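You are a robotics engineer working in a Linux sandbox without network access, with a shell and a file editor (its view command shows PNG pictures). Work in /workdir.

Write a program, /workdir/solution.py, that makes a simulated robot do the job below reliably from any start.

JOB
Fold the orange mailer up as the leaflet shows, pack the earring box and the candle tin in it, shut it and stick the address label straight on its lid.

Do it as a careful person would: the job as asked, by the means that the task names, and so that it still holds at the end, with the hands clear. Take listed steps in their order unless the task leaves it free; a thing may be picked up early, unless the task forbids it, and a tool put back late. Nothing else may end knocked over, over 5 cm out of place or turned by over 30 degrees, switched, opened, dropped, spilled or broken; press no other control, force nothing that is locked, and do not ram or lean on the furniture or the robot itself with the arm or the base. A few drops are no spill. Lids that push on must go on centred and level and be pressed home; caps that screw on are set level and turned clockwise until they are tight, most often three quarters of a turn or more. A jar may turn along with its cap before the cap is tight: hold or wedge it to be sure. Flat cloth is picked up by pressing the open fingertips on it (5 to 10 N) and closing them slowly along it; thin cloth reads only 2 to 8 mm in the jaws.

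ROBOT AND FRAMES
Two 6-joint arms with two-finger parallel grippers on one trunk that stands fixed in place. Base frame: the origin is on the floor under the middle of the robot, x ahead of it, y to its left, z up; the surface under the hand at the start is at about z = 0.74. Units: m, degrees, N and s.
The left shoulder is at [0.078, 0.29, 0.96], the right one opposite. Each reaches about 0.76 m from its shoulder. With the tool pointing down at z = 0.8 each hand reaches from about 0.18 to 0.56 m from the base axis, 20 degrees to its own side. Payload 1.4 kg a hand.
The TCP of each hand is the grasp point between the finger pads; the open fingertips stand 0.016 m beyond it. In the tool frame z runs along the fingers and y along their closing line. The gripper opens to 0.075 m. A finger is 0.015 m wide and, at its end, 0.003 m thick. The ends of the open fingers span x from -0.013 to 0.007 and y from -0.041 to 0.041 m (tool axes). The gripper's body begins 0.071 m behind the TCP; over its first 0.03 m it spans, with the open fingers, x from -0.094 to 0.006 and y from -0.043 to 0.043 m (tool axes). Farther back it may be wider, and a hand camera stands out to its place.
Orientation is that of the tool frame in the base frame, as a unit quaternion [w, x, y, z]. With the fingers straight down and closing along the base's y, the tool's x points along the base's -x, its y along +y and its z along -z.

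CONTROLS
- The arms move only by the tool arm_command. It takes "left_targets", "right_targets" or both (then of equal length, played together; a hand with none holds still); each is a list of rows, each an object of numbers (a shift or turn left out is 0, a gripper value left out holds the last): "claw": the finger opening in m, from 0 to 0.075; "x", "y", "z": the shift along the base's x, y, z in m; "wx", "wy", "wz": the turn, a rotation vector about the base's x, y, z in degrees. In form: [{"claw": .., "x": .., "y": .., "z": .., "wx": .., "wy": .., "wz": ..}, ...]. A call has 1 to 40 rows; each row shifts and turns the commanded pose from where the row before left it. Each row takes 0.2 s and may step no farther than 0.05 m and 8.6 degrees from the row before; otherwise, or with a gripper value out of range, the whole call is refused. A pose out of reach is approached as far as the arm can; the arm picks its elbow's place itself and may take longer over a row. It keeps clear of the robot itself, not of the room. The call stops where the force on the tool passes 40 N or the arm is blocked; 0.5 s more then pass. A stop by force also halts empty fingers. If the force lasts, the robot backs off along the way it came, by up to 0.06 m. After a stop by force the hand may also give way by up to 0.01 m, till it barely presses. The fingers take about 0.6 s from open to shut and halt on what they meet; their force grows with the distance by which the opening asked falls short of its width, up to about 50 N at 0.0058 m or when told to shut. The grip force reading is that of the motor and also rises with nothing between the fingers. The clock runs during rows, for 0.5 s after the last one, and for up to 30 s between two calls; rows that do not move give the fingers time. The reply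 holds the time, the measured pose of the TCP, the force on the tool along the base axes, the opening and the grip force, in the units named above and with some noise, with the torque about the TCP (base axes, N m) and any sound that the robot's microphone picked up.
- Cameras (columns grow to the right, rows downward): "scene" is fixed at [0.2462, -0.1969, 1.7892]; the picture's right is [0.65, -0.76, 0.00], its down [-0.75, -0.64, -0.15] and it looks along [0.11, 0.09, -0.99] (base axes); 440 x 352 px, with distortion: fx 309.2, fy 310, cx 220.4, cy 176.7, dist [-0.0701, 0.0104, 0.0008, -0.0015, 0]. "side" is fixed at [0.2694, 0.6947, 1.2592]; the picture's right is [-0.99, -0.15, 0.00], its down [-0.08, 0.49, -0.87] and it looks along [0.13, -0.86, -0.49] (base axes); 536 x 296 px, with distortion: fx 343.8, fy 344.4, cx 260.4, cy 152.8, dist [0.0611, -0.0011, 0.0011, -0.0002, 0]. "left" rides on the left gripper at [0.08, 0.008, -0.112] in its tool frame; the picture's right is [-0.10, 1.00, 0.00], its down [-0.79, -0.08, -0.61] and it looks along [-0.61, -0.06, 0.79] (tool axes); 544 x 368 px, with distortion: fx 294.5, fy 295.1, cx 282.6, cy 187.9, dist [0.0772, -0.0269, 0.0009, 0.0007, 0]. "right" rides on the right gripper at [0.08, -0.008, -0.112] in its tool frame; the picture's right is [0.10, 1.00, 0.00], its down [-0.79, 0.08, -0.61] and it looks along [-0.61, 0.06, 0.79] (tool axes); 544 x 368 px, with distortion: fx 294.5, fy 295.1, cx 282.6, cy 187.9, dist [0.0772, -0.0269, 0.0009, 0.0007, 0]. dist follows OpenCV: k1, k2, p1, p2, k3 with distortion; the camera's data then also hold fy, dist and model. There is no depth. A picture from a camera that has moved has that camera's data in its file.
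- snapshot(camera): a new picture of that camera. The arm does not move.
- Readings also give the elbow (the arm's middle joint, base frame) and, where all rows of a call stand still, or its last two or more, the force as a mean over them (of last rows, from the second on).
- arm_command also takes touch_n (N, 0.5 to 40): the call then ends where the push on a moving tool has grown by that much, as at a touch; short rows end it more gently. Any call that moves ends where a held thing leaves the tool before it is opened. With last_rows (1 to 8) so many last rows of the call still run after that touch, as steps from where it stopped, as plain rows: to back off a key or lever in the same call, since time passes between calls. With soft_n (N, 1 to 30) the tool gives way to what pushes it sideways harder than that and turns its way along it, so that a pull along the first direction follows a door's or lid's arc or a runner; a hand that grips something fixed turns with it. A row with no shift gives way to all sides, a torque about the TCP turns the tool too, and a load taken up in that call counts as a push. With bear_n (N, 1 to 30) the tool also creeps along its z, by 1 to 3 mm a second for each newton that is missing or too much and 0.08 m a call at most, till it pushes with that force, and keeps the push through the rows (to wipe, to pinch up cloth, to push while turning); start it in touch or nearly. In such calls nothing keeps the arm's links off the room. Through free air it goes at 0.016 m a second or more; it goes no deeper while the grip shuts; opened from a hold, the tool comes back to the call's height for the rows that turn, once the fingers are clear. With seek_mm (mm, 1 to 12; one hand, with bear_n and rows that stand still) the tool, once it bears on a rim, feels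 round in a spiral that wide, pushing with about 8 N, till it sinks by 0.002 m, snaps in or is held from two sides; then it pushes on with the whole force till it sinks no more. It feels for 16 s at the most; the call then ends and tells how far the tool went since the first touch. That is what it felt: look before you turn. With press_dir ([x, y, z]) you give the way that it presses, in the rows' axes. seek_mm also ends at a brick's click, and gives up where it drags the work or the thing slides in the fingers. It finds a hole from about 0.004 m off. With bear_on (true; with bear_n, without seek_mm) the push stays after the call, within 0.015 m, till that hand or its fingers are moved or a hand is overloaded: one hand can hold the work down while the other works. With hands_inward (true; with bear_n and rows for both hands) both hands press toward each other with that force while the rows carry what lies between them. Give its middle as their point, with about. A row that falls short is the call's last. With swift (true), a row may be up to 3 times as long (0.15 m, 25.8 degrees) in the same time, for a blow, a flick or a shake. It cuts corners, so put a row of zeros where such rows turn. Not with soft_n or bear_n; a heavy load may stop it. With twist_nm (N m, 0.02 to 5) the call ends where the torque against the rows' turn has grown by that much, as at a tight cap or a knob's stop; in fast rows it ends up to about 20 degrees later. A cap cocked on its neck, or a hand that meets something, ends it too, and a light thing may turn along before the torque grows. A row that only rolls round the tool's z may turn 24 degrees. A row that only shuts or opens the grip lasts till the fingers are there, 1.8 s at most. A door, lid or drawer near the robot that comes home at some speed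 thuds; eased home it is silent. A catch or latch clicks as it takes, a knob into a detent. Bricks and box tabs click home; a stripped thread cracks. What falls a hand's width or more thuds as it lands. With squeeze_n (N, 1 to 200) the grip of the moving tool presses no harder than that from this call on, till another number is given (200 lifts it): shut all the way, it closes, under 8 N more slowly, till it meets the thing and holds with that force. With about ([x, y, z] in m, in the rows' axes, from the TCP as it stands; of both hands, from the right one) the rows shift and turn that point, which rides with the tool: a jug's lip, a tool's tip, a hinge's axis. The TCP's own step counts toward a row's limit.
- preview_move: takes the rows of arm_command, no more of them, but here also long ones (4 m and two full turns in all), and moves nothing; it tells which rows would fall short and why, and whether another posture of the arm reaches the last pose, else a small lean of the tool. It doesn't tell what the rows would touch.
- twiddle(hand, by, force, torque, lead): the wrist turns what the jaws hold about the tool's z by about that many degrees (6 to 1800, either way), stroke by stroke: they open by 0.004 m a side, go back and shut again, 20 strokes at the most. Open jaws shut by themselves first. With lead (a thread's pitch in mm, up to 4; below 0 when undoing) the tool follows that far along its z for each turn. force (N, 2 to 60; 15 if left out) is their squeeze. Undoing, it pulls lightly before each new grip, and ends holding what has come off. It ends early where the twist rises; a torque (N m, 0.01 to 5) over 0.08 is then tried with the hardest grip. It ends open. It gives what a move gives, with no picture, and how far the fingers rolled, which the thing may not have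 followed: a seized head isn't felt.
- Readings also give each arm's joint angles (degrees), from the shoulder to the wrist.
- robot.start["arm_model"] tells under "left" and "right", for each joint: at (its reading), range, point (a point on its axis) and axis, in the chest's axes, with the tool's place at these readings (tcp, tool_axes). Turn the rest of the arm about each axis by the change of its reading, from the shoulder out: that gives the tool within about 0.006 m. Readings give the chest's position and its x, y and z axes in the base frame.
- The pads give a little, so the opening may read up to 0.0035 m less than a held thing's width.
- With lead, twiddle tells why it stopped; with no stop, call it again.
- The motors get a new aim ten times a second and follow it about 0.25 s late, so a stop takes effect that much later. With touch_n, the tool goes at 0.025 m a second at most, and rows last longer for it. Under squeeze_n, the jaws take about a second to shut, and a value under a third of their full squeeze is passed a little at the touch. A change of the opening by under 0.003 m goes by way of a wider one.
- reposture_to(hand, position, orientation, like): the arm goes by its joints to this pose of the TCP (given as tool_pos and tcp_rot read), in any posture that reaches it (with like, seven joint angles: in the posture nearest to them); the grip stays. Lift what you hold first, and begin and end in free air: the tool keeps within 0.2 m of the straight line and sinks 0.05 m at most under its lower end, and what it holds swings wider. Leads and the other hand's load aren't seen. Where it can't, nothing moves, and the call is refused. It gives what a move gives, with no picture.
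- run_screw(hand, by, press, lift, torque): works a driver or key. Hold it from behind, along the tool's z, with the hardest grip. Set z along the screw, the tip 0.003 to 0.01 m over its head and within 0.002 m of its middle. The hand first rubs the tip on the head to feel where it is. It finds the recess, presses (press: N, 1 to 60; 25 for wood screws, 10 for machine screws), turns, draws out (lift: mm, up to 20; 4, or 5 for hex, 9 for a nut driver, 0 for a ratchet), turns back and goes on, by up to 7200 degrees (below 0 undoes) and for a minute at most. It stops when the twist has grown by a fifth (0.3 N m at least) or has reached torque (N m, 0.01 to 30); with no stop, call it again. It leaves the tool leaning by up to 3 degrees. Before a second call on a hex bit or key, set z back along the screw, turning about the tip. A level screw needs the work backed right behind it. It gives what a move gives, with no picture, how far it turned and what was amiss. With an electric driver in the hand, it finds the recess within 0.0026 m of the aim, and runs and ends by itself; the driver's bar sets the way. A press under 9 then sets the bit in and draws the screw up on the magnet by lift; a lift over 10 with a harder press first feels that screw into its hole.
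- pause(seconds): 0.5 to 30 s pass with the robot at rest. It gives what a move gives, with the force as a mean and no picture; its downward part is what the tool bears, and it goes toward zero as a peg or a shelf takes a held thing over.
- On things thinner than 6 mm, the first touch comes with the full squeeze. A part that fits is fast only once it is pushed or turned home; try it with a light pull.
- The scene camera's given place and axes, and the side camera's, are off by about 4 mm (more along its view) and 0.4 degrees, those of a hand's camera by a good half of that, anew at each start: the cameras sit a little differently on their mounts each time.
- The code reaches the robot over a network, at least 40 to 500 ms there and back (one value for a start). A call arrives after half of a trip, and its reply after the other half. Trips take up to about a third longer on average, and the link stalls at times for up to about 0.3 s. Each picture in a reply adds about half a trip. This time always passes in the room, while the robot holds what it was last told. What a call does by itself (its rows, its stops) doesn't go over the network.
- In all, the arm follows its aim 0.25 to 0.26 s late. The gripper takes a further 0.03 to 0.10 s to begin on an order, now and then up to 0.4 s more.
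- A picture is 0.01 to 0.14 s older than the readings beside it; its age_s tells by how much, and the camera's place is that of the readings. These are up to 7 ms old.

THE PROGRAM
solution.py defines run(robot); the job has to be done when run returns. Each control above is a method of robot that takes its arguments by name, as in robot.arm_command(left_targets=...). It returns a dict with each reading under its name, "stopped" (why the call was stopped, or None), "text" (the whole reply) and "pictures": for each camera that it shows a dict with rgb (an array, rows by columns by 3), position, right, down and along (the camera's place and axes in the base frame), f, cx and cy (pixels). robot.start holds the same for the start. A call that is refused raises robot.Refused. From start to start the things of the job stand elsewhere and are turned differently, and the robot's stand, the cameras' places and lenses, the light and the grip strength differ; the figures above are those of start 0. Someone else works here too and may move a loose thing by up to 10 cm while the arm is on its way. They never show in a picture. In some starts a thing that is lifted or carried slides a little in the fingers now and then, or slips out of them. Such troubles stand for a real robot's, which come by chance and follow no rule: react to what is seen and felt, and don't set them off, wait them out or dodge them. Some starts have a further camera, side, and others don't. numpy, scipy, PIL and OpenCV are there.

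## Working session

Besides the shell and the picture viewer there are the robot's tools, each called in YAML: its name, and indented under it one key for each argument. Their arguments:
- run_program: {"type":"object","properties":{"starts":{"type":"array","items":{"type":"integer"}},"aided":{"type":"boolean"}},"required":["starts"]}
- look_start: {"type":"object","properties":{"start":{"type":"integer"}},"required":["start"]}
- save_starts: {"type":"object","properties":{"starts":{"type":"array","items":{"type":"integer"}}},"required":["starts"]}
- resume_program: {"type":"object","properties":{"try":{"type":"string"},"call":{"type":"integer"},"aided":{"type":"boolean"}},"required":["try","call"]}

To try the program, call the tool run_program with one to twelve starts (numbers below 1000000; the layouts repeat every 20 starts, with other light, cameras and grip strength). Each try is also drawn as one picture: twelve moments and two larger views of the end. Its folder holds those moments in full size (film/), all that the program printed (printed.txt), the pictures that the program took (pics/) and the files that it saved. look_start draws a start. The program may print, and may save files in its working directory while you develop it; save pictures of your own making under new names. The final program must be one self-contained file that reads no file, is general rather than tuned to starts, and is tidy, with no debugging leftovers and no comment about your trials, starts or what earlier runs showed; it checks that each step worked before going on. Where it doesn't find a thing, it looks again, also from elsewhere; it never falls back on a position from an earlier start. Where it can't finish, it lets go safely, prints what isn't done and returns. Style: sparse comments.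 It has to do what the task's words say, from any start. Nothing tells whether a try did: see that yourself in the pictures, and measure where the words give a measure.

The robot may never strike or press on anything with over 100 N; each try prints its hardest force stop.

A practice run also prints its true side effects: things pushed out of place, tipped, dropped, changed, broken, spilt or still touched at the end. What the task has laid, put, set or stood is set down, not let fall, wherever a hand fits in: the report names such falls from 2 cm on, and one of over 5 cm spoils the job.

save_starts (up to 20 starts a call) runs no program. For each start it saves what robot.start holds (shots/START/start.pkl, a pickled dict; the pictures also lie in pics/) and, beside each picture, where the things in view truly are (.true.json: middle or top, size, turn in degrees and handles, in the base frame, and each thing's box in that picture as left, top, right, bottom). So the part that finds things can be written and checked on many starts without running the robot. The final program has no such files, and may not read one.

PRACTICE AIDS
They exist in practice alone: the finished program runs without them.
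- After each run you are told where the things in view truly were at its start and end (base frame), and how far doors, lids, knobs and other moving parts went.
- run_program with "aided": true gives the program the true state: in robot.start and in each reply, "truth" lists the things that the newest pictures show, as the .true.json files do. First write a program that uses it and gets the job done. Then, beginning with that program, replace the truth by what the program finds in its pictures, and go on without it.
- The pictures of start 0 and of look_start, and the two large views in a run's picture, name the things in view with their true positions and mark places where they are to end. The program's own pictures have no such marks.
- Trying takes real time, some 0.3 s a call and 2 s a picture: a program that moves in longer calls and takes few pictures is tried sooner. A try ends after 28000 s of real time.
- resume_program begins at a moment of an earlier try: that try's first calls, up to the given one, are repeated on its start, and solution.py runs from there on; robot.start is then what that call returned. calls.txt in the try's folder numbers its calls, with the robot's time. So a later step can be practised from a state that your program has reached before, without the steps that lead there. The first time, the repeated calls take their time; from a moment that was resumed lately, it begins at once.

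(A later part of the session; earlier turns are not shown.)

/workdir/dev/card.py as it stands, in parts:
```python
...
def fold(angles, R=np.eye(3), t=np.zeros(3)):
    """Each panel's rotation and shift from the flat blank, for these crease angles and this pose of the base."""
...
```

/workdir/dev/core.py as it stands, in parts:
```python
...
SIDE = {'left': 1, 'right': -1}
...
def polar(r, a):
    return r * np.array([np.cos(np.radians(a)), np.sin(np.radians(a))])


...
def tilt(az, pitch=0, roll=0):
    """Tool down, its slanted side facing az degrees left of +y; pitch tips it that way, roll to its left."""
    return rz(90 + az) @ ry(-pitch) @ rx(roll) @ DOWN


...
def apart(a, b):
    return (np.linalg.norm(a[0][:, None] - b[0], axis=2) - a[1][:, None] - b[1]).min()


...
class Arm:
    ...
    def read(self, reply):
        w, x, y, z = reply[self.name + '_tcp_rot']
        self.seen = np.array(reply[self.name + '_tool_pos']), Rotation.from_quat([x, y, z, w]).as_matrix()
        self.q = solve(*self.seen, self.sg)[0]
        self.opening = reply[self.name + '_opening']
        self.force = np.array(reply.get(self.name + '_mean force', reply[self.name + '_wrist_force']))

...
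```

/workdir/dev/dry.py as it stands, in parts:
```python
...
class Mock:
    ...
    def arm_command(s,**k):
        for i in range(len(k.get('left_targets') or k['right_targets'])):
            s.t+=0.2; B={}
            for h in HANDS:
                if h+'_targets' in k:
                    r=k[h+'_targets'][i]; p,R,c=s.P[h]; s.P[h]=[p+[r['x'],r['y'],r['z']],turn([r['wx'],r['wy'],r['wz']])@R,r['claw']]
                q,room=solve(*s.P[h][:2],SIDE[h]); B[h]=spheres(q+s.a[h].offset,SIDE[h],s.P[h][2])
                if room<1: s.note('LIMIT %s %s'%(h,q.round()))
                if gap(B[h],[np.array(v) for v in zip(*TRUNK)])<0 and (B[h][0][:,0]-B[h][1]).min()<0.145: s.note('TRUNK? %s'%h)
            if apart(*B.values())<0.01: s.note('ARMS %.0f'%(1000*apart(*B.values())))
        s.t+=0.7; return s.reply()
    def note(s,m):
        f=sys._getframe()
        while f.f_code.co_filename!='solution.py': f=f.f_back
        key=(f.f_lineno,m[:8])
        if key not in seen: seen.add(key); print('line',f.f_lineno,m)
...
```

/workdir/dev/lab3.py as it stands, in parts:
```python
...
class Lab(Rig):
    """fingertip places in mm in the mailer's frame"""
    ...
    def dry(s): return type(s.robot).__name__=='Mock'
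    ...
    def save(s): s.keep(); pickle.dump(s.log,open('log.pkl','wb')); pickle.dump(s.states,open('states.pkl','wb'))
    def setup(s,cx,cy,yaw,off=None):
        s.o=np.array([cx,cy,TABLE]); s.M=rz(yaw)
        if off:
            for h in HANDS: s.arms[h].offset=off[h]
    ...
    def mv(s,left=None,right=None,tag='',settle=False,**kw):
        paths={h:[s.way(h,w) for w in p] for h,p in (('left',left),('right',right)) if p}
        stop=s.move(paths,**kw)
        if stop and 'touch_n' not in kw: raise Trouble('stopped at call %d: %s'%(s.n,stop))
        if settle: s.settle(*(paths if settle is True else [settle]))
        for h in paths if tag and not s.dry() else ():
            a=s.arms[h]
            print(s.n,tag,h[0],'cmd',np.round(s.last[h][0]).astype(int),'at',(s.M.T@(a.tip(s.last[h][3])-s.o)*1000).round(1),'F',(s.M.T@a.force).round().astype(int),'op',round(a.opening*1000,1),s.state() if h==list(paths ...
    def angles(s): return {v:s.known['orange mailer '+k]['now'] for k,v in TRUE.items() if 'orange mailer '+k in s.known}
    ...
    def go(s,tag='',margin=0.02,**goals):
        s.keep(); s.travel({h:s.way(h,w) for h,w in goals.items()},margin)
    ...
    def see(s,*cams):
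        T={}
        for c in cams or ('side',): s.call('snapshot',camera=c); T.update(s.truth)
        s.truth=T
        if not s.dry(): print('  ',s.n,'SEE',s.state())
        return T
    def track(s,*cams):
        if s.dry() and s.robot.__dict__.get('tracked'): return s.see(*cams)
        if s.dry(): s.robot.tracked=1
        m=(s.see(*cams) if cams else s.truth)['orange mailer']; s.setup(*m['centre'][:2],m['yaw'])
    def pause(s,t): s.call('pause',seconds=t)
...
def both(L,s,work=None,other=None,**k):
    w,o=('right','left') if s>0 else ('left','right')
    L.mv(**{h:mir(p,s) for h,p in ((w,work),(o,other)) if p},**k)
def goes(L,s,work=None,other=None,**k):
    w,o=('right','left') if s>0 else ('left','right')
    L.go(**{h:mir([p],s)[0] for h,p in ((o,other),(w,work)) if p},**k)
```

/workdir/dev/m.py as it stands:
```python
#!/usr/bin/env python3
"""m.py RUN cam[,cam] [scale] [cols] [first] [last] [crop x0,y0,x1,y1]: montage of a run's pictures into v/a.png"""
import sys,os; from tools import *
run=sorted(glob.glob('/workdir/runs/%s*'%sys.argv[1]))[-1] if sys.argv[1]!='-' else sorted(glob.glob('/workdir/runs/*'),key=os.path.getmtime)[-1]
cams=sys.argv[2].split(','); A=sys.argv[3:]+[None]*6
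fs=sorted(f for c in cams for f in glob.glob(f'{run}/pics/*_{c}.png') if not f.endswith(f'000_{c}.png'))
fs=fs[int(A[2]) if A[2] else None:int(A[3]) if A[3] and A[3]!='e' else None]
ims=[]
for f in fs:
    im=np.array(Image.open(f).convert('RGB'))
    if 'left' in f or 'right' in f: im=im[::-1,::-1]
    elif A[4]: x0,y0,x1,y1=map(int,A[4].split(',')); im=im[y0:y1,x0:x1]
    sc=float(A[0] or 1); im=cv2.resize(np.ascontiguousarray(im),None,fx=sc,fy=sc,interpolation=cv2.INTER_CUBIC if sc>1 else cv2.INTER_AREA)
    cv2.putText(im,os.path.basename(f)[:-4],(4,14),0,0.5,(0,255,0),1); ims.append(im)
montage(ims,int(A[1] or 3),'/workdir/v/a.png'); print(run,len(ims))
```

```bash
cd /workdir; cat >> dev/lab3.py <<'E'
def flap_pt(a,b1,b2,r,y=0,off=1.5):
    """point on the right inner panel's outer face, r from its crease, and the inward normal"""
    R,t=fold({'outer+':a,'top+':b1,'inner+':b2})['inner+']
    return R@[148+r,y,1.5-off]+t,R[:,2]
E
cat > solution.py <<'E'
import sys; sys.path.insert(0,'/workdir/dev')
from lab3 import *
def run(robot):
    L=Lab(robot,'034',108); s=1
    try:
        H=tilt(-90,25,0); A=tilt(0,0,6); y=-25
        goes(L,s,other=((-42,-68,85),H,50,0),work=((226,y,25),A,60,-1))
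        both(L,s,other=[((-42,-62,16),N,N,N,N,80)],work=[((224,y,6),N,N,N,N,60)],settle=True)
        both(L,s,other=[((-42,-52.5,16),N,0)],hold=3,tag='pinch')
        both(L,s,other=[((-42,-51.5,16),N,0,N,(0,0,-14),60)],work=[((222,y,-1),N,N,N,N,30),((216,y,-3),N,N,N,(0,0,-3),40),((204.5,y,-3),N,N,N,(-4,0,-3),40)],tag='contact')
        def chord(f,Ln,Fa,Ft,v=50):
            x,z=polar(Ln,f); fx,fz=polar(-Fa,f)+polar(Ft,f+90)
            return ((83.2+x,y,z-2),A,60,-1,(fx,0,fz),v)
        both(L,s,work=[chord(3,121,6,0.5),chord(12,120,6.5,1.2)],tag='A12')
        both(L,s,work=[chord(25,118,6,2)],tag='A25')
        both(L,s,work=[chord(40,115,4.5,2.3)],tag='A40'); L.see('side')
        both(L,s,work=[chord(55,112,3,2.5)],tag='A55')
        both(L,s,work=[chord(35,125,0,0,100),((235,y,70),)],tag='rest'); L.see('side','right')
        a,b1,b2=(L.angles()[k] for k in ('outer+','top+','inner+'))
        if L.dry(): a,b1,b2=20,12,12
        p,n=flap_pt(a,b1,b2,38,-5); B=tilt(0,30,15)
        both(L,s,work=[((245,-5,max(p[2]-8,20)),B,30,1,N,120),((p[0]+15,-5,max(p[2]-8,20)),)])
        def push(a,b,F,claw,r=40,R=B):
            p,n=flap_pt(a,b/2,b/2,r,-5,3); return (p,R,claw,1,n*F,60)
        both(L,s,work=[push(45,b1+b2+10,2.5,30),push(70,b1+b2+10,2.5,40)],tag='70')
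        both(L,s,work=[push(90,b1+b2+15,3,56)],tag='90'); L.see('side')
        both(L,s,work=[push(90,70,4.5,56)],tag='90,70')
        both(L,s,work=[push(90,95,5,56)],tag='90,95'); L.see('side','right')
        both(L,s,work=[push(90,115,5,54,42)],tag='90,115')
        both(L,s,work=[((43,-5,30),tilt(0,30,10),50,1,(0,0,-4),50)],tag='down'); L.see('side','right')
        for c,z in ((42,24),(34,22),(26,22),(18,22),(12,22),(6,22)):
            both(L,s,work=[((84-c/2,-5,z),tilt(0,30,c/6),c,0,(-2,0,-c/12),50)],hold=1,tag='sq%d'%c)
        L.see('side','right'); L.pause(2)
        both(L,s,work=[((80,-5,22),N,30)],hold=2,tag='open')
        both(L,s,work=[((85,-25,85),N,N,N,N,100)],tag='up'); L.see('side','right')
    finally: L.save()
E
cd dev; python dry.py
```

```text
line 10 TRUNK? left
dry ok: 47 s robot, 0 s cpu
```

```bash
cd /workdir/dev; python - <<'E'
s=open('dry.py').read()
s=s.replace("s.note('TRUNK? %s'%h)","k=(B[h][0][:,0]-B[h][1]).argmin(); s.note('TRUNK? %s sphere %d of %d at %s'%(h,k,len(B[h][1]),B[h][0][k].round(3)))")
open('dry.py','w').write(s)
E
python dry.py
```

```text
line 10 TRUNK? left sphere 48 of 54 at [0.183 0.199 1.185]Traceback (most recent call last):
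  File "/workdir/dev/dry.py", line 33, in <module>
    seen=set(); os.chdir('/tmp'); g={}; exec(compile(src,'solution.py','exec'),g); m=Mock(); t0=time.time(); g['run'](m); print('dry ok: %.0f s robot, %.0f s cpu'%(m.t,time.time()-t0))
                                                                                                             ~~~~~~~~^^^
  File "solution.py", line 10, in run
    both(L,s,other=[((-42,-51.5,16),N,0,N,(0,0,-14),60)],work=[((222,y,-1),N,N,N,N,30),((216,y,-3),N,N,N,(0,0,-3),40),((204.5,y,-3),N,N,N,(-4,0,-3),40)],tag='contact')
    ~~~~^^^^^^^^^^^^^^^^^^^^^^^^^^^^^^^^^^^^^^^^^^^^^^^^^^^^^^^^^^^^^^^^^^^^^^^^^^^^^^^^^^^^^^^^^^^^^^^^^^^^^^^^^^^^^^^^^^^^^^^^^^^^^^^^^^^^^^^^^^^^^^^^^^^^^^^^^^^^^^^
  File "/workdir/dev/lab3.py", line 99, in both
    L.mv(**{h:mir(p,s) for h,p in ((w,work),(o,other)) if p},**k)
    ~~~~^^^^^^^^^^^^^^^^^^^^^^^^^^^^^^^^^^^^^^^^^^^^^^^^^^^^^^^^^
  File "/workdir/dev/lab3.py", line 44, in mv
    stop=s.move(paths,**kw)
  File "/workdir/dev/lab3.py", line 26, in move
    def move(s,*a,**k): s.keep(); return Rig.move(s,*a,**k)
                                         ~~~~~~~~^^^^^^^^^^
  File "/workdir/dev/core.py", line 270, in move
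    return self.play({h: rows + rows[-1:] * hold for h, rows in plan.items()}, **options)
           ~~~~~~~~~^^^^^^^^^^^^^^^^^^^^^^^^^^^^^^^^^^^^^^^^^^^^^^^^^^^^^^^^^^^^^^^^^^^^^
  File "/workdir/dev/core.py", line 277, in play
    reply = self.call('arm_command', **rows, **options)
  File "/workdir/dev/lab3.py", line 19, in call
    r=Rig.call(s,control,**a); s.n+=1
  File "/workdir/dev/core.py", line 248, in call
    reply = getattr(self.robot, control)(**arguments)
  File "/workdir/dev/dry.py", line 18, in arm_command
    if h+'_targets' in k:
       ^^^^^^^^^^^^^^^^^
TypeError: argument of type 'numpy.int64' is not iterable
```

```bash
cd /workdir/dev; python - <<'E'
import re
s=open('dry.py').read()
a=s.index("                if gap(B[h]"); b=s.index("\n",a)
s=s[:a]+"                hi=B[h][0][:,2]>0.80\n                if gap((B[h][0][hi],B[h][1][hi]),[np.array(v) for v in zip(*TRUNK)])<0: s.note('TRUNK? %s'%h)"+s[b:]
open('dry.py','w').write(s)
E
python dry.py
```

```text
dry ok: 47 s robot, 0 s cpu
```

resume_program:
  try: "034_start17"
  call: 108
  aided: true

```text
start 17: the program crashed; ended at 237 s after 17 calls; force stops 1, the hardest at 40 N; side effects: order box front is still touched; picture: runs/035_start17/film.png
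truly, at the start (base frame, m): orange mailer middle [0.376, -0.01, 0.741], turned -97.0 degrees; earring box middle [0.351, 0.301, 0.748], turned -130.0 degrees; orange mailer inside top [0.38, -0.011, 0.743], turned -97.0 degrees; candle tin middle [0.451, 0.268, 0.748], turned -139.0 degrees; address label middle [0.388, -0.325, 0.815], turned -88.0 degrees; orange mailer right front ear middle [0.285, -0.102, 0.741], turned to -0.0 degrees (shut 90.0, open 0.0); orange mailer front wall middle [0.296, 0.0, 0.741], turned to 0.0 degrees (shut 90.0, open 0.0); orange mailer right outer wall middle [0.362, -0.122, 0.741], turned to -0.0 degrees (shut 90.0, open 0.0); orange mailer right wall top middle [0.358, -0.154, 0.741], turned to -0.0 degrees (shut 90.0, open 0.0); orange mailer right inner wall middle [0.354, -0.185, 0.741], turned to -0.0 degrees (shut 90.0, open 0.0); orange mailer left inner wall middle [0.398, 0.165, 0.741], turned to -0.0 degrees (shut 90.0, open 0.0); orange mailer left wall top middle [0.394, 0.134, 0.741], turned to -0.0 degrees (shut 90.0, open 0.0); orange mailer left front ear middle [0.31, 0.101, 0.741], turned to -0.0 degrees (shut 90.0, open 0.0); orange mailer left outer wall middle [0.39, 0.102, 0.741], turned to -0.0 degrees (shut 90.0, open 0.0); orange mailer right back ear middle [0.442, -0.121, 0.741], turned to 0.0 degrees (shut 90.0, open 0.0); orange mailer back wall middle [0.456, -0.02, 0.741], turned to -0.0 degrees (shut 90.0, open 0.0)
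truly, at the end (base frame, m): orange mailer middle [0.387, -0.007, 0.742], turned -90.0 degrees; earring box middle [0.351, 0.301, 0.748], turned -130.0 degrees; orange mailer inside top [0.391, -0.007, 0.743], turned -90.0 degrees; candle tin middle [0.451, 0.268, 0.748], turned -139.0 degrees; address label middle [0.388, -0.325, 0.815], turned -88.0 degrees; orange mailer left front ear middle [0.357, 0.077, 0.77], turned to 79.8 degrees (shut 90.0, open 0.0); orange mailer front wall middle [0.335, -0.007, 0.771], turned to 88.2 degrees (shut 90.0, open 0.0); orange mailer right inner wall middle [0.387, -0.183, 0.743], turned to -0.8 degrees (shut 90.0, open 0.0); orange mailer right wall top middle [0.387, -0.152, 0.743], turned to -0.8 degrees (shut 90.0, open 0.0); orange mailer left outer wall middle [0.388, 0.105, 0.742], turned to 0.2 degrees (shut 90.0, open 0.0); orange mailer left back ear middle [0.434, 0.079, 0.776], turned to 73.6 degrees (shut 90.0, open 0.0); orange mailer left wall top middle [0.388, 0.138, 0.742], turned to -0.0 degrees (shut 90.0, open 0.0); orange mailer right outer wall middle [0.387, -0.12, 0.743], turned to 0.8 degrees (shut 90.0, open 0.0); label feeder middle [0.433, -0.323, 0.777], turned -88.0 degrees; orange mailer back wall middle [0.453, -0.007, 0.767], turned to 60.6 degrees (shut 90.0, open 0.0); orange mailer right front ear middle [0.357, -0.089, 0.77], turned to 85.6 degrees (shut 90.0, open 0.0)
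truly, parts that move: orange mailer right front ear turns from 90 (shut) to 0 (open) degrees: -0 at the start, -0 to 152.9 on the way, 85.6 at the end; orange mailer front wall turns from 90 (shut) to 0 (open) degrees: 0 at the start, 0 to 88.5 on the way, 88.2 at the end; orange mailer right outer wall turns from 90 (shut) to 0 (open) degrees: -0 at the start, -0 to 4.2 on the way, 0.8 at the end; orange mailer right wall top turns from 90 (shut) to 0 (open) degrees: -0 at the start, -0.8 to 8.9 on the way, -0.8 at the end; orange mailer right inner wall turns from 90 (shut) to 0 (open) degrees: -0 at the start, -0.9 to 8.5 on the way, -0.8 at the end; orange mailer left inner wall turns from 90 (shut) to 0 (open) degrees: -0 at the start, -0 to -0 on the way, -0 at the end; orange mailer left wall top turns from 90 (shut) to 0 (open) degrees: -0 at the start, -0 to -0 on the way, -0 at the end; orange mailer left front ear turns from 90 (shut) to 0 (open) degrees: -0 at the start, -0 to 143.3 on the way, 79.8 at the end
115 pinch l cmd [-42 -52  16] at [-38.6 -47.2  19.6] F [-1 -2  2] op 2.1 | [6 6 1] y+0 t0 bw=60 fw=88 lbe=74 lfe=80 rbe=78 rfe=86
116 contact l cmd [-42 -52  16] at [-40.  -47.5  18.6] F [-2 -2 15] op 2.1 
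116 contact r cmd [204 -25  -3] at [209.5 -28.4  -3.8] F [ 6 -2  2] op 60.2 | [6 6 2] y+0 t0 bw=60 fw=88 lbe=74 lfe=80 rbe=78 rfe=86
117 A12 r cmd [201 -25  23] at [204.9 -27.2  23.4] F [ 6  1 -1] op 60.3 | [6 6 2] y+0 t0 bw=60 fw=88 lbe=74 lfe=80 rbe=78 rfe=86 riw=8 row=4 rwt=9
118 A25 r cmd [190 -25  48] at [171.  -24.2  48.6] F [ 0  2 -2] op 59.6 | [6 6 2] y+0 t0 bw=60 fw=88 lbe=74 lfe=80 rbe=78 rfe=86
119 A40 r cmd [171 -25  72] at [154.1 -21.7  70.3] F [ 2 -1 -1] op 59.6 | [6 6 2] y+0 t0 bw=60 fw=88 lbe=74 lfe=80 rbe=78 rfe=86
   120 SEE | [6 6 2] y+0 t0 bw=60 fw=88 lbe=74 lfe=80 rbe=78 rfe=86
121 A55 r cmd [147 -25  90] at [132.5 -22.9  89.8] F [ 0  0 -1] op 59.6 | [6 6 2] y+0 t0 bw=60 fw=88 lbe=74 lfe=80 rbe=78 rfe=86
122 rest r cmd [235 -25  70] at [233.7 -24.5  69.4] F [-2  1 -1] op 59.6 | [6 6 2] y+0 t0 bw=60 fw=88 lbe=74 lfe=80 rfe=86
   124 SEE | [6 6 2] y+0 t0 bw=60 fw=88 lbe=74 lfe=80 rfe=86
  ! 125 stopped in row 8 (right hand): the force on the tool passed its limit at 40 N (the readings are from after the stop); the commanded pose is now the measured one []
Traceback (most recent call last):
  File "solution.py", line 22, in run
    both(L,s,work=[((245,-5,max(p[2]-8,20)),B,30,1,N,120),((p[0]+15,-5,max(p[2]-8,20)),)])
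    ~~~~^^^^^^^^^^^^^^^^^^^^^^^^^^^^^^^^^^^^^^^^^^^^^^^^^^^^^^^^^^^^^^^^^^^^^^^^^^^^^^^^^^
  File "/workdir/dev/lab3.py", line 99, in both
    L.mv(**{h:mir(p,s) for h,p in ((w,work),(o,other)) if p},**k)
    ~~~~^^^^^^^^^^^^^^^^^^^^^^^^^^^^^^^^^^^^^^^^^^^^^^^^^^^^^^^^^
  File "/workdir/dev/lab3.py", line 45, in mv
    if stop and 'touch_n' not in kw: raise Trouble('stopped at call %d: %s'%(s.n,stop))
                                     ^^^^^^^^^^^^^^^^^^^^^^^^^^^^^^^^^^^^^^^^^^^^^^^^^^
core.Trouble: stopped at call 125: stopped in row 8 (right hand): the force on the tool passed its limit at 40 N (the readings are from after the stop); the commanded pose is now the measured one
```

```bash
cd /workdir
cat > solution.py <<'E'
import sys; sys.path.insert(0,'/workdir/dev')
from lab3 import *
def run(robot):
    L=Lab(robot,'035',115); s=1
    try:
        L.track(); U=tilt(0,25,33); B=tilt(0,30,15); hold=(-46,-51.5,17)
        both(L,s,other=[((-46,-51.5,44),N,0,N,N,60)],work=[((226,-25,20),N,2,1,N,60),((222,-25,5),U)],tag='raised')
        both(L,s,work=[((186,-25,3),N,N,N,N,50)],tag='under')
        both(L,s,other=[(hold,N,0,N,N,60),(N,N,0,N,(0,0,-14),60)],work=[((183,-22,8),)],tag='down'); L.track('side')
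        def push(a,b,F,claw,r=40,R=B,y=-5):
            p,n=flap_pt(a,b/2,b/2,r,y,3); return (p,R,claw,1,n*F,60)
        both(L,s,work=[push(12,14,2,2,R=U,y=-15),push(30,20,2.5,2,R=U,y=-10)],tag='30')
        both(L,s,work=[push(50,20,3,2,R=tilt(0,30,25)),push(70,20,3,20)],tag='70')
        both(L,s,work=[push(80,22,3,40),push(90,26,3.5,56)],tag='90'); L.see('side')
        both(L,s,work=[push(90,65,5,56)],tag='90,65')
        both(L,s,work=[push(90,95,5,56)],tag='90,95'); L.see('side','right')
        both(L,s,work=[push(90,115,5,56,42)],tag='90,115')
        both(L,s,work=[((43,-5,30),tilt(0,30,10),50,1,(0,0,-4),50)],tag='down'); L.see('side','right')
        for c,z in ((42,24),(34,22),(26,22),(18,22),(12,22),(6,22)):
            both(L,s,work=[((84-c/2,-5,z),tilt(0,30,c/6),c,0,(-2,0,-c/12),50)],hold=1,tag='sq%d'%c)
        L.see('side','right'); L.pause(2)
        both(L,s,work=[((80,-5,22),N,30)],hold=2,tag='open')
        both(L,s,work=[((85,-25,85),N,N,N,N,100)],tag='up'); L.see('side','right')
    finally: L.save()
E
cd dev; python dry.py
```

```text
dry ok: 30 s robot, 0 s cpu
```

resume_program:
  try: "035_start17"
  call: 115
  aided: true

```text
start 17: the program crashed; ended at 229 s after 2 calls; force stops 1, the hardest at 40 N; side effects: order box front is still touched; order box right inner is still touched; order label feed is still touched; order label is still touched; picture: runs/036_start17/film.png
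truly, at the start (base frame, m): orange mailer middle [0.376, -0.01, 0.741], turned -97.0 degrees; earring box middle [0.351, 0.301, 0.748], turned -130.0 degrees; orange mailer inside top [0.38, -0.011, 0.743], turned -97.0 degrees; candle tin middle [0.451, 0.268, 0.748], turned -139.0 degrees; address label middle [0.388, -0.325, 0.815], turned -88.0 degrees; orange mailer right front ear middle [0.285, -0.102, 0.741], turned to -0.0 degrees (shut 90.0, open 0.0); orange mailer front wall middle [0.296, 0.0, 0.741], turned to 0.0 degrees (shut 90.0, open 0.0); orange mailer right outer wall middle [0.362, -0.122, 0.741], turned to -0.0 degrees (shut 90.0, open 0.0); orange mailer right wall top middle [0.358, -0.154, 0.741], turned to -0.0 degrees (shut 90.0, open 0.0); orange mailer right inner wall middle [0.354, -0.185, 0.741], turned to -0.0 degrees (shut 90.0, open 0.0); orange mailer left inner wall middle [0.398, 0.165, 0.741], turned to -0.0 degrees (shut 90.0, open 0.0); orange mailer left wall top middle [0.394, 0.134, 0.741], turned to -0.0 degrees (shut 90.0, open 0.0); orange mailer left front ear middle [0.31, 0.101, 0.741], turned to -0.0 degrees (shut 90.0, open 0.0); orange mailer left outer wall middle [0.39, 0.102, 0.741], turned to -0.0 degrees (shut 90.0, open 0.0); orange mailer right back ear middle [0.442, -0.121, 0.741], turned to 0.0 degrees (shut 90.0, open 0.0); orange mailer back wall middle [0.456, -0.02, 0.741], turned to -0.0 degrees (shut 90.0, open 0.0)
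truly, at the end (base frame, m): orange mailer middle [0.387, -0.005, 0.755], turned -90.0 degrees; earring box middle [0.351, 0.301, 0.748], turned -130.0 degrees; orange mailer inside top [0.391, -0.005, 0.755], turned -90.0 degrees; candle tin middle [0.451, 0.268, 0.748], turned -139.0 degrees; address label middle [0.389, -0.325, 0.812], turned -88.0 degrees; orange mailer left front ear middle [0.359, 0.079, 0.795], turned to 79.8 degrees (shut 90.0, open 0.0); orange mailer right inner wall middle [0.386, -0.181, 0.753], turned to -0.7 degrees (shut 90.0, open 0.0); orange mailer front wall middle [0.337, -0.005, 0.796], turned to 75.5 degrees (shut 90.0, open 0.0); orange mailer right wall top middle [0.386, -0.15, 0.754], turned to -0.6 degrees (shut 90.0, open 0.0); orange mailer left outer wall middle [0.388, 0.107, 0.756], turned to 0.2 degrees (shut 90.0, open 0.0); orange mailer right outer wall middle [0.386, -0.118, 0.754], turned to 0.0 degrees (shut 90.0, open 0.0); orange mailer left back ear middle [0.441, 0.081, 0.778], turned to 73.6 degrees (shut 90.0, open 0.0); orange mailer left wall top middle [0.388, 0.14, 0.756], turned to -0.0 degrees (shut 90.0, open 0.0); label feeder middle [0.433, -0.323, 0.777], turned -88.0 degrees; orange mailer right front ear middle [0.358, -0.087, 0.794], turned to 85.6 degrees (shut 90.0, open 0.0); orange mailer back wall middle [0.457, -0.006, 0.764], turned to 60.5 degrees (shut 90.0, open 0.0)
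truly, parts that move: orange mailer right front ear turns from 90 (shut) to 0 (open) degrees: -0 at the start, -0 to 85.7 on the way, 85.6 at the end; orange mailer front wall turns from 90 (shut) to 0 (open) degrees: 0 at the start, 0 to 88.4 on the way, 75.5 at the end; orange mailer right outer wall turns from 90 (shut) to 0 (open) degrees: -0 at the start, -0 to 0.6 on the way, 0 at the end; orange mailer right wall top turns from 90 (shut) to 0 (open) degrees: -0 at the start, -0.6 to -0 on the way, -0.6 at the end; orange mailer right inner wall turns from 90 (shut) to 0 (open) degrees: -0 at the start, -0.7 to -0 on the way, -0.7 at the end; orange mailer left inner wall turns from 90 (shut) to 0 (open) degrees: -0 at the start, -0 to -0 on the way, -0 at the end; orange mailer left wall top turns from 90 (shut) to 0 (open) degrees: -0 at the start, -0 to -0 on the way, -0 at the end; orange mailer left front ear turns from 90 (shut) to 0 (open) degrees: -0 at the start, -0 to 79.9 on the way, 79.8 at the end
116 raised l cmd [-46 -52  44] at [-45.6 -49.5  45.4] F [ 1  0 -1] op 2.0 
116 raised r cmd [222 -25   5] at [207.7 -15.8  20.6] F [-3 -2 11] op 1.2 | [-1  1 15] y+0 t14 bw=61 fw=75 lbe=74 lfe=80 rfe=86
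  ! 117 stopped in row 4 (right hand): the force on the tool passed its limit at 40 N (the readings are from after the stop); the commanded pose is now the measured one []
Traceback (most recent call last):
  File "solution.py", line 8, in run
    both(L,s,work=[((186,-25,3),N,N,N,N,50)],tag='under')
    ~~~~^^^^^^^^^^^^^^^^^^^^^^^^^^^^^^^^^^^^^^^^^^^^^^^^^
  File "/workdir/dev/lab3.py", line 99, in both
    L.mv(**{h:mir(p,s) for h,p in ((w,work),(o,other)) if p},**k)
    ~~~~^^^^^^^^^^^^^^^^^^^^^^^^^^^^^^^^^^^^^^^^^^^^^^^^^^^^^^^^^
  File "/workdir/dev/lab3.py", line 45, in mv
    if stop and 'touch_n' not in kw: raise Trouble('stopped at call %d: %s'%(s.n,stop))
                                     ^^^^^^^^^^^^^^^^^^^^^^^^^^^^^^^^^^^^^^^^^^^^^^^^^^
core.Trouble: stopped at call 117: stopped in row 4 (right hand): the force on the tool passed its limit at 40 N (the readings are from after the stop); the commanded pose is now the measured one
```

```bash
cd /workdir; python - <<'E'
s=open('dev/dry.py').read()
s=s.replace("            if apart(","                g=gap((B[h][0]+[0,0,1],B[h][1]),[np.eye(3)[None],np.array([[0.42,-0.323,1.778]]),np.array([[0.072,0.06,0.04]])])\n                if g<0.005: s.note('PRINTER %s %.0f'%(h,1000*g))\n            if apart(")
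open('dev/dry.py','w').write(s)
s=open('solution.py').read()
a=s.index("        L.track(); U="); b=s.index("        both(L,s,work=[push(80,22")
s=s[:a]+'''        L.track(); U=tilt(0,0,24); B=tilt(0,30,15); hold=(-46,-51.5,17)
        both(L,s,other=[((-46,-51.5,44),N,0,N,N,60)],work=[((214,-30,12),N,2,1,N,60),((214,-30,3),U)],tag='raised')
        both(L,s,work=[((204,-30,2),N,N,N,(-3,0,0),50)],tag='under')
        def chord(f,Ln,Fa,Ft,R=U,v=50):
            x,z=polar(Ln,f); fx,fz=polar(-Fa,f)+polar(Ft,f+90)
            return ((83.2+x,-30,z-12),R,2,1,(fx,0,fz),v)
        both(L,s,other=[(hold,N,0,N,N,60),(N,N,0,N,(0,0,-14),60)],work=[chord(10,120,4,1),chord(14,119,4.5,1.5)],tag='down'); L.track('side')
        def push(a,b,F,claw,r=40,R=B,y=-5):
            p,n=flap_pt(a,b/2,b/2,r,y,3); return (p,R,claw,1,n*F,60)
        both(L,s,work=[chord(25,118,4,2),chord(38,117,3,2.4)],tag='38')
        both(L,s,work=[push(50,20,3,2,R=tilt(0,15,22),y=-20),push(70,20,3,20)],tag='70')
'''+s[b:]
open('solution.py','w').write(s)
E
cd dev; python dry.py
```

```text
line 7 PRINTER right -5
line 8 PRINTER right -17
line 12 PRINTER right -14
dry ok: 29 s robot, 0 s cpu
```

```bash
cd /workdir; python - <<'E'
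s=open('solution.py').read()
s=s.replace("hold=(-46,-51.5,17)\n","hold=(-46,-51.5,17)\n        both(L,s,other=[((-46,-51.5,18),N,0,N,N,60),((-80,-51.5,18),)]); L.setup(L.o[0],L.o[1]+0.034,-90)\n")
open('solution.py','w').write(s)
E
cd dev; python dry.py; sed -i "s/L.track('side')$/L.see('side')/" ../solution.py; python dry.py
```

```text
line 7 PRINTER right 5
line 8 PRINTER right 5
dry ok: 31 s robot, 0 s cpu
line 7 PRINTER right 5
line 8 PRINTER right 5
dry ok: 31 s robot, 0 s cpu
```

resume_program:
  try: "035_start17"
  call: 115
  aided: true

```text
start 17: the program ran to its end; ended at 259 s after 32 calls; force stops 0; side effects: order box front is still touched; picture: runs/037_start17/film.png
truly, at the start (base frame, m): orange mailer middle [0.376, -0.01, 0.741], turned -97.0 degrees; earring box middle [0.351, 0.301, 0.748], turned -130.0 degrees; orange mailer inside top [0.38, -0.011, 0.743], turned -97.0 degrees; candle tin middle [0.451, 0.268, 0.748], turned -139.0 degrees; address label middle [0.388, -0.325, 0.815], turned -88.0 degrees; orange mailer right front ear middle [0.285, -0.102, 0.741], turned to -0.0 degrees (shut 90.0, open 0.0); orange mailer front wall middle [0.296, 0.0, 0.741], turned to 0.0 degrees (shut 90.0, open 0.0); orange mailer right outer wall middle [0.362, -0.122, 0.741], turned to -0.0 degrees (shut 90.0, open 0.0); orange mailer right wall top middle [0.358, -0.154, 0.741], turned to -0.0 degrees (shut 90.0, open 0.0); orange mailer right inner wall middle [0.354, -0.185, 0.741], turned to -0.0 degrees (shut 90.0, open 0.0); orange mailer left inner wall middle [0.398, 0.165, 0.741], turned to -0.0 degrees (shut 90.0, open 0.0); orange mailer left wall top middle [0.394, 0.134, 0.741], turned to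 -0.0 degrees (shut 90.0, open 0.0); orange mailer left front ear middle [0.31, 0.101, 0.741], turned to -0.0 degrees (shut 90.0, open 0.0); orange mailer left outer wall middle [0.39, 0.102, 0.741], turned to -0.0 degrees (shut 90.0, open 0.0); orange mailer right back ear middle [0.442, -0.121, 0.741], turned to 0.0 degrees (shut 90.0, open 0.0); orange mailer back wall middle [0.456, -0.02, 0.741], turned to -0.0 degrees (shut 90.0, open 0.0)
truly, at the end (base frame, m): orange mailer middle [0.388, 0.028, 0.743], turned -91.0 degrees; earring box middle [0.351, 0.301, 0.748], turned -130.0 degrees; orange mailer inside top [0.392, 0.028, 0.744], turned -91.0 degrees; candle tin middle [0.451, 0.268, 0.748], turned -139.0 degrees; address label middle [0.388, -0.325, 0.815], turned -88.0 degrees; orange mailer left front ear middle [0.36, 0.113, 0.77], turned to 79.8 degrees (shut 90.0, open 0.0); orange mailer right inner wall middle [0.388, -0.065, 0.807], turned to 71.7 degrees (shut 90.0, open 0.0); orange mailer front wall middle [0.337, 0.029, 0.772], turned to 89.2 degrees (shut 90.0, open 0.0); orange mailer right wall top middle [0.388, -0.091, 0.793], turned to 32.9 degrees (shut 90.0, open 0.0); orange mailer right front ear middle [0.358, -0.053, 0.772], turned to 85.8 degrees (shut 90.0, open 0.0); orange mailer right outer wall middle [0.388, -0.073, 0.767], turned to 51.8 degrees (shut 90.0, open 0.0); orange mailer left outer wall middle [0.39, 0.141, 0.742], turned to 0.7 degrees (shut 90.0, open 0.0); orange mailer right back ear middle [0.433, -0.056, 0.778], turned to 77.9 degrees (shut 90.0, open 0.0); orange mailer left back ear middle [0.435, 0.115, 0.776], turned to 73.5 degrees (shut 90.0, open 0.0); orange mailer left wall top middle [0.39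, 0.173, 0.742], turned to 0.0 degrees (shut 90.0, open 0.0); orange mailer back wall middle [0.454, 0.028, 0.768], turned to 62.3 degrees (shut 90.0, open 0.0)
truly, parts that move: orange mailer right front ear turns from 90 (shut) to 0 (open) degrees: -0 at the start, -0 to 90.1 on the way, 85.8 at the end; orange mailer front wall turns from 90 (shut) to 0 (open) degrees: 0 at the start, 0 to 89.8 on the way, 89.2 at the end; orange mailer right outer wall turns from 90 (shut) to 0 (open) degrees: -0 at the start, -0 to 90.5 on the way, 51.8 at the end; orange mailer right wall top turns from 90 (shut) to 0 (open) degrees: -0 at the start, -0 to 65.7 on the way, 32.9 at the end; orange mailer right inner wall turns from 90 (shut) to 0 (open) degrees: -0 at the start, -0 to 123.8 on the way, 71.7 at the end; orange mailer left inner wall turns from 90 (shut) to 0 (open) degrees: -0 at the start, -0 to -0 on the way, -0 at the end; orange mailer left wall top turns from 90 (shut) to 0 (open) degrees: -0 at the start, -0 to -0 on the way, 0 at the end; orange mailer left front ear turns from 90 (shut) to 0 (open) degrees: -0 at the start, -0 to 79.8 on the way, 79.8 at the end
be=90 rfe=90 riw=11 row=90 rwt=14
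   124 SEE | [-6  2  2] y+0 t0 fw=90 lbe=74 lfe=80 rbe=90 rfe=90 riw=11 row=90 rwt=13
125 90,65 r cmd [45 -5 85] at [45.4 -9.3 78.5] F [ 4 -1  2] op 55.9 | [-6  2  1] y+0 t0 fw=90 lbe=74 lfe=80 rbe=92 rfe=90 riw=18 row=90 rwt=48
126 90,95 r cmd [38 -5 64] at [43.  -9.4 56. ] F [0 1 4] op 55.8 | [-6  2  1] y+0 t0 bw=61 fw=90 lbe=74 lfe=80 rbe=94 rfe=90 riw=44 row=90 rwt=63
   128 SEE | [-6  2  1] y+0 t0 bw=61 fw=90 lbe=74 lfe=80 rbe=94 rfe=90 riw=44 row=90 rwt=63
129 90,115 r cmd [38 -5 48] at [ 45.7 -10.9  37.8] F [-1  1  2] op 55.8 | [-6  2  1] y+0 t0 bw=61 fw=90 lbe=74 lfe=80 rbe=88 rfe=89 riw=70 row=87 rwt=66
130 down r cmd [43 -5 30] at [ 41.9 -10.9  24.6] F [ 2 -1  3] op 50.3 | [-6  2  1] y+0 t0 bw=61 fw=90 lbe=74 lfe=80 rbe=88 rfe=89 riw=84 row=88 rwt=62
   132 SEE | [-6  2  1] y+0 t0 bw=61 fw=90 lbe=74 lfe=80 rbe=88 rfe=89 riw=84 row=88 rwt=62
133 sq42 r cmd [63 -5 24] at [ 57.9 -10.5  20.5] F [ 3 -2  2] op 41.9 | [-6  2  2] y+0 t0 bw=61 fw=90 lbe=74 lfe=80 rbe=88 rfe=89 riw=83 row=87 rwt=60
134 sq34 r cmd [67 -5 22] at [61.7 -9.4 19.6] F [ 2 -1  2] op 34.4 | [-6  2  1] y+0 t0 bw=61 fw=90 lbe=74 lfe=80 rbe=88 rfe=89 riw=93 row=88 rwt=58
135 sq26 r cmd [71 -5 22] at [65.3 -9.1 18.9] F [ 4 -3  2] op 25.1 | [-5  2  2] y+0 t0 bw=61 fw=90 lbe=74 lfe=80 rbe=89 rfe=89 riw=105 row=89 rwt=54
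  ! 136 stopped in row 2 (right hand): the held thing left the tool; the commanded pose is now the measured one []
137 sq18 r cmd [75 -5 22] at [69.  -6.9 20.2] F [-1  1 -2] op 19.5 | [-6  2  2] y+0 t0 bw=62 fw=90 lbe=74 lfe=80 rbe=89 rfe=89 riw=113 row=89 rwt=52
  ! 138 stopped in row 2 (right hand): the held thing left the tool; the commanded pose is now the measured one []
139 sq12 r cmd [78 -5 22] at [72.2 -6.1 20.6] F [ 0  0 -3] op 14.0 | [-5  2  2] y+0 t0 bw=62 fw=90 lbe=74 lfe=80 rbe=90 rfe=90 riw=122 row=90 rwt=50
140 sq6 r cmd [81 -5 22] at [75.  -5.9 21.3] F [-2  0 -2] op 9.5 | [-4  3  2] y+0 t0 bw=62 fw=90 lbe=74 lfe=80 rbe=90 rfe=90 riw=124 row=90 rwt=54
   142 SEE | [-4  3  2] y+0 t0 bw=62 fw=90 lbe=74 lfe=80 rbe=90 rfe=90 riw=124 row=90 rwt=54
144 open r cmd [80 -5 22] at [70.6 -3.6 23.4] F [-1  0  0] op 30.1 | [-2  4  2] y+0 t0 bw=62 fw=89 lbe=74 lfe=80 rbe=89 rfe=89 riw=115 row=89 rwt=40
145 up r cmd [ 85 -25  85] at [ 87.4 -28.8  82.1] F [ 0  1 -1] op 30.0 | [0 2 3] y-1 t1 bw=62 fw=89 lbe=74 lfe=80 rbe=78 rfe=86 riw=72 row=52 rwt=33
   147 SEE | [0 2 3] y-1 t1 bw=62 fw=89 lbe=74 lfe=80 rbe=78 rfe=86 riw=72 row=52 rwt=33
```

```bash
cd /workdir; head -12 runs/037_start17/printed.txt; cd dev; python m.py 037 side 2.2 3 1 e 130,60,400,260; cp ../v/a.png ../v/b.png; python m.py 037 right 1 2
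```

```text
117 raised l cmd [-46 -52  44] at [-44.  -46.5  46. ] F [ 1 -1 -2] op 2.0 
117 raised r cmd [214 -30   3] at [213.9 -31.    2.7] F [-1  0  1] op 2.1 | [ 1  4 15] y-1 t15 bw=61 fw=74 lbe=74 lfe=80 rfe=86
118 under r cmd [204 -30   2] at [201.5 -30.9   1.5] F [ 2 -2  1] op 1.9 | [-4  3 15] y+0 t14 bw=61 fw=76 lbe=74 lfe=80 rfe=86 row=1
119 down l cmd [-46 -52  17] at [-50.3 -52.2  17.9] F [-2 -1 21] op 2.0 
119 down r cmd [199 -30  17] at [195.5 -30.6  18.1] F [ 4  1 -2] op 1.8 | [-6  2  2] y+0 t0 bw=61 fw=90 lbe=74 lfe=80 rfe=86 riw=6 row=8 rwt=7
   120 SEE | [-6  2  2] y+0 t0 bw=61 fw=90 lbe=74 lfe=80 rfe=86 riw=6 row=8 rwt=7
121 38 r cmd [175 -30  60] at [172.6 -29.6  61.2] F [ 4 -2 -1] op 1.8 | [-6  2  1] y+0 t0 bw=61 fw=90 lbe=74 lfe=80 rbe=78 rfe=86 riw=12 row=25 rwt=14
122 70 r cmd [107  -5 103] at [ 99.6  -7.6 105.3] F [-1  3  0] op 20.1 | [-6  2  2] y+0 t0 fw=90 lbe=74 lfe=80 rbe=81 rfe=88 riw=7 row=74 rwt=8
123 90 r cmd [ 67  -5 103] at [ 61.8  -8.4 103.8] F [ 4 -3  1] op 55.9 | [-6  2  1] y+0 t0 fw=90 lbe=74 lfe=80 rbe=90 rfe=90 riw=11 row=90 rwt=14
   124 SEE | [-6  2  2] y+0 t0 fw=90 lbe=74 lfe=80 rbe=90 rfe=90 riw=11 row=90 rwt=13
125 90,65 r cmd [45 -5 85] at [45.4 -9.3 78.5] F [ 4 -1  2] op 55.9 | [-6  2  1] y+0 t0 fw=90 lbe=74 lfe=80 rbe=92 rfe=90 riw=18 row=90 rwt=48
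126 90,95 r cmd [38 -5 64] at [43.  -9.4 56. ] F [0 1 4] op 55.8 | [-6  2  1] y+0 t0 bw=61 fw=90 lbe=74 lfe=80 rbe=94 rfe=90 riw=44 row=90 rwt=63
/workdir/runs/037_start17 5
/workdir/runs/037_start17 4
```

View /workdir/v/a.png

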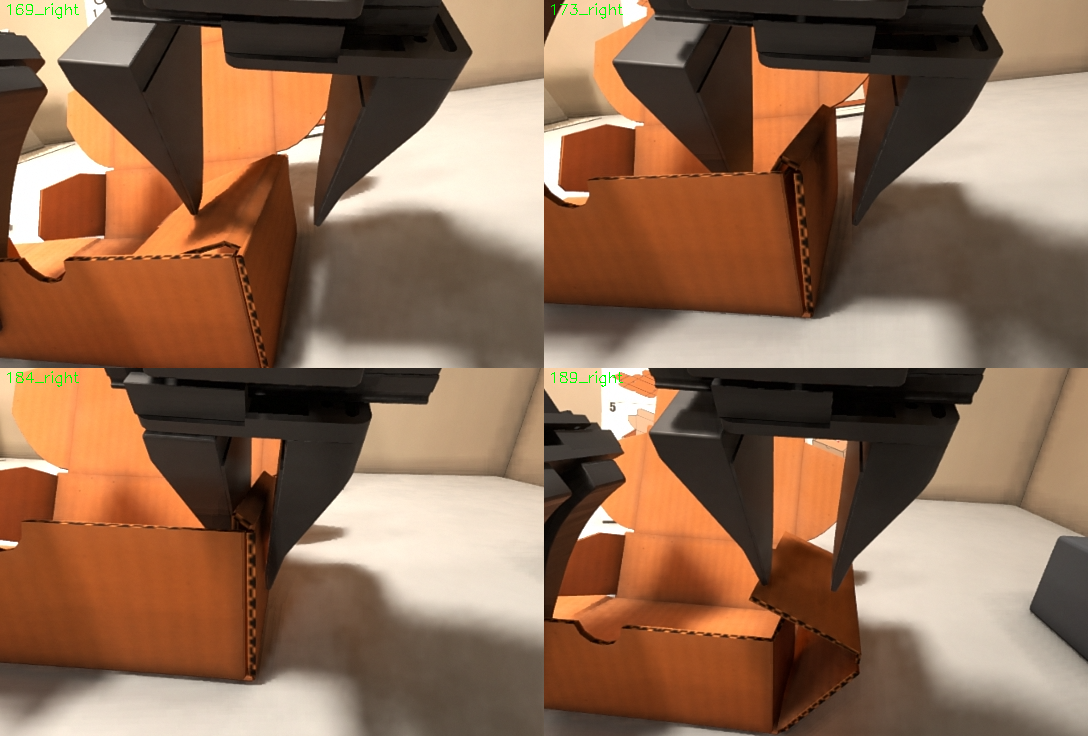

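```bash
cd /workdir
cp solution.py dev/p037.py; cat > solution.py <<'E'
import sys; sys.path.insert(0,'/workdir/dev')
from lab3 import *
def run(robot):
    L=Lab(robot,'037',142); s=1
    try:
        L.track(); R=tilt(0,0,-40)
        L.mv(right=[((80,-7,21),tilt(0,30,0),8,0,(-1,0,-3),50)],hold=2,tag='hold'); print(L.text[-900:])
        L.mv(left=[((-44,-51.5,17),N,0,N,N,100),(N,N,36),((-44,-58,17),)],hold=3,tag='letgo')
        L.mv(left=[((-50,-60,85),N,N,N,N,120)],tag='up')
        L.go(left=((-165,128,100),R,2,0))
        L.mv(left=[((-105,125,95),N,N,N,N,100)],tag='behind')
        for y,z in ((85,104),(62,108),(48,108)):
            L.mv(left=[((-105,y+6,z),N,N,N,(0,-1.5,0),50)],tag='push')
        L.see('side','right')
        L.mv(right=[((80,-7,16),N,8,0,(-1,0,-8),30)],hold=2,tag='drag')
        L.mv(right=[((80,-7,18),N,14,0,(-1,0,0),30)],hold=2,tag='loose')
        L.mv(right=[((80,-7,10),N,8,0,(-1,0,-5),30)],hold=2,tag='drag')
        L.see('side','right')
        L.mv(left=[((-105,100,104),N,N,N,N,80)],tag='off')
        L.mv(right=[((80,-7,18),N,30,0,N,30)],hold=3,tag='open')
        L.see('side','right')
    finally: L.save()
E
cd dev; python dry.py
```

```text
line 8 ARMS 8
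line 8 ARMS 7
line 8 ARMS 3
line 9 ARMS 3
line 9 ARMS -4
line 10 ARMS 9
dry ok: 24 s robot, 0 s cpu
```

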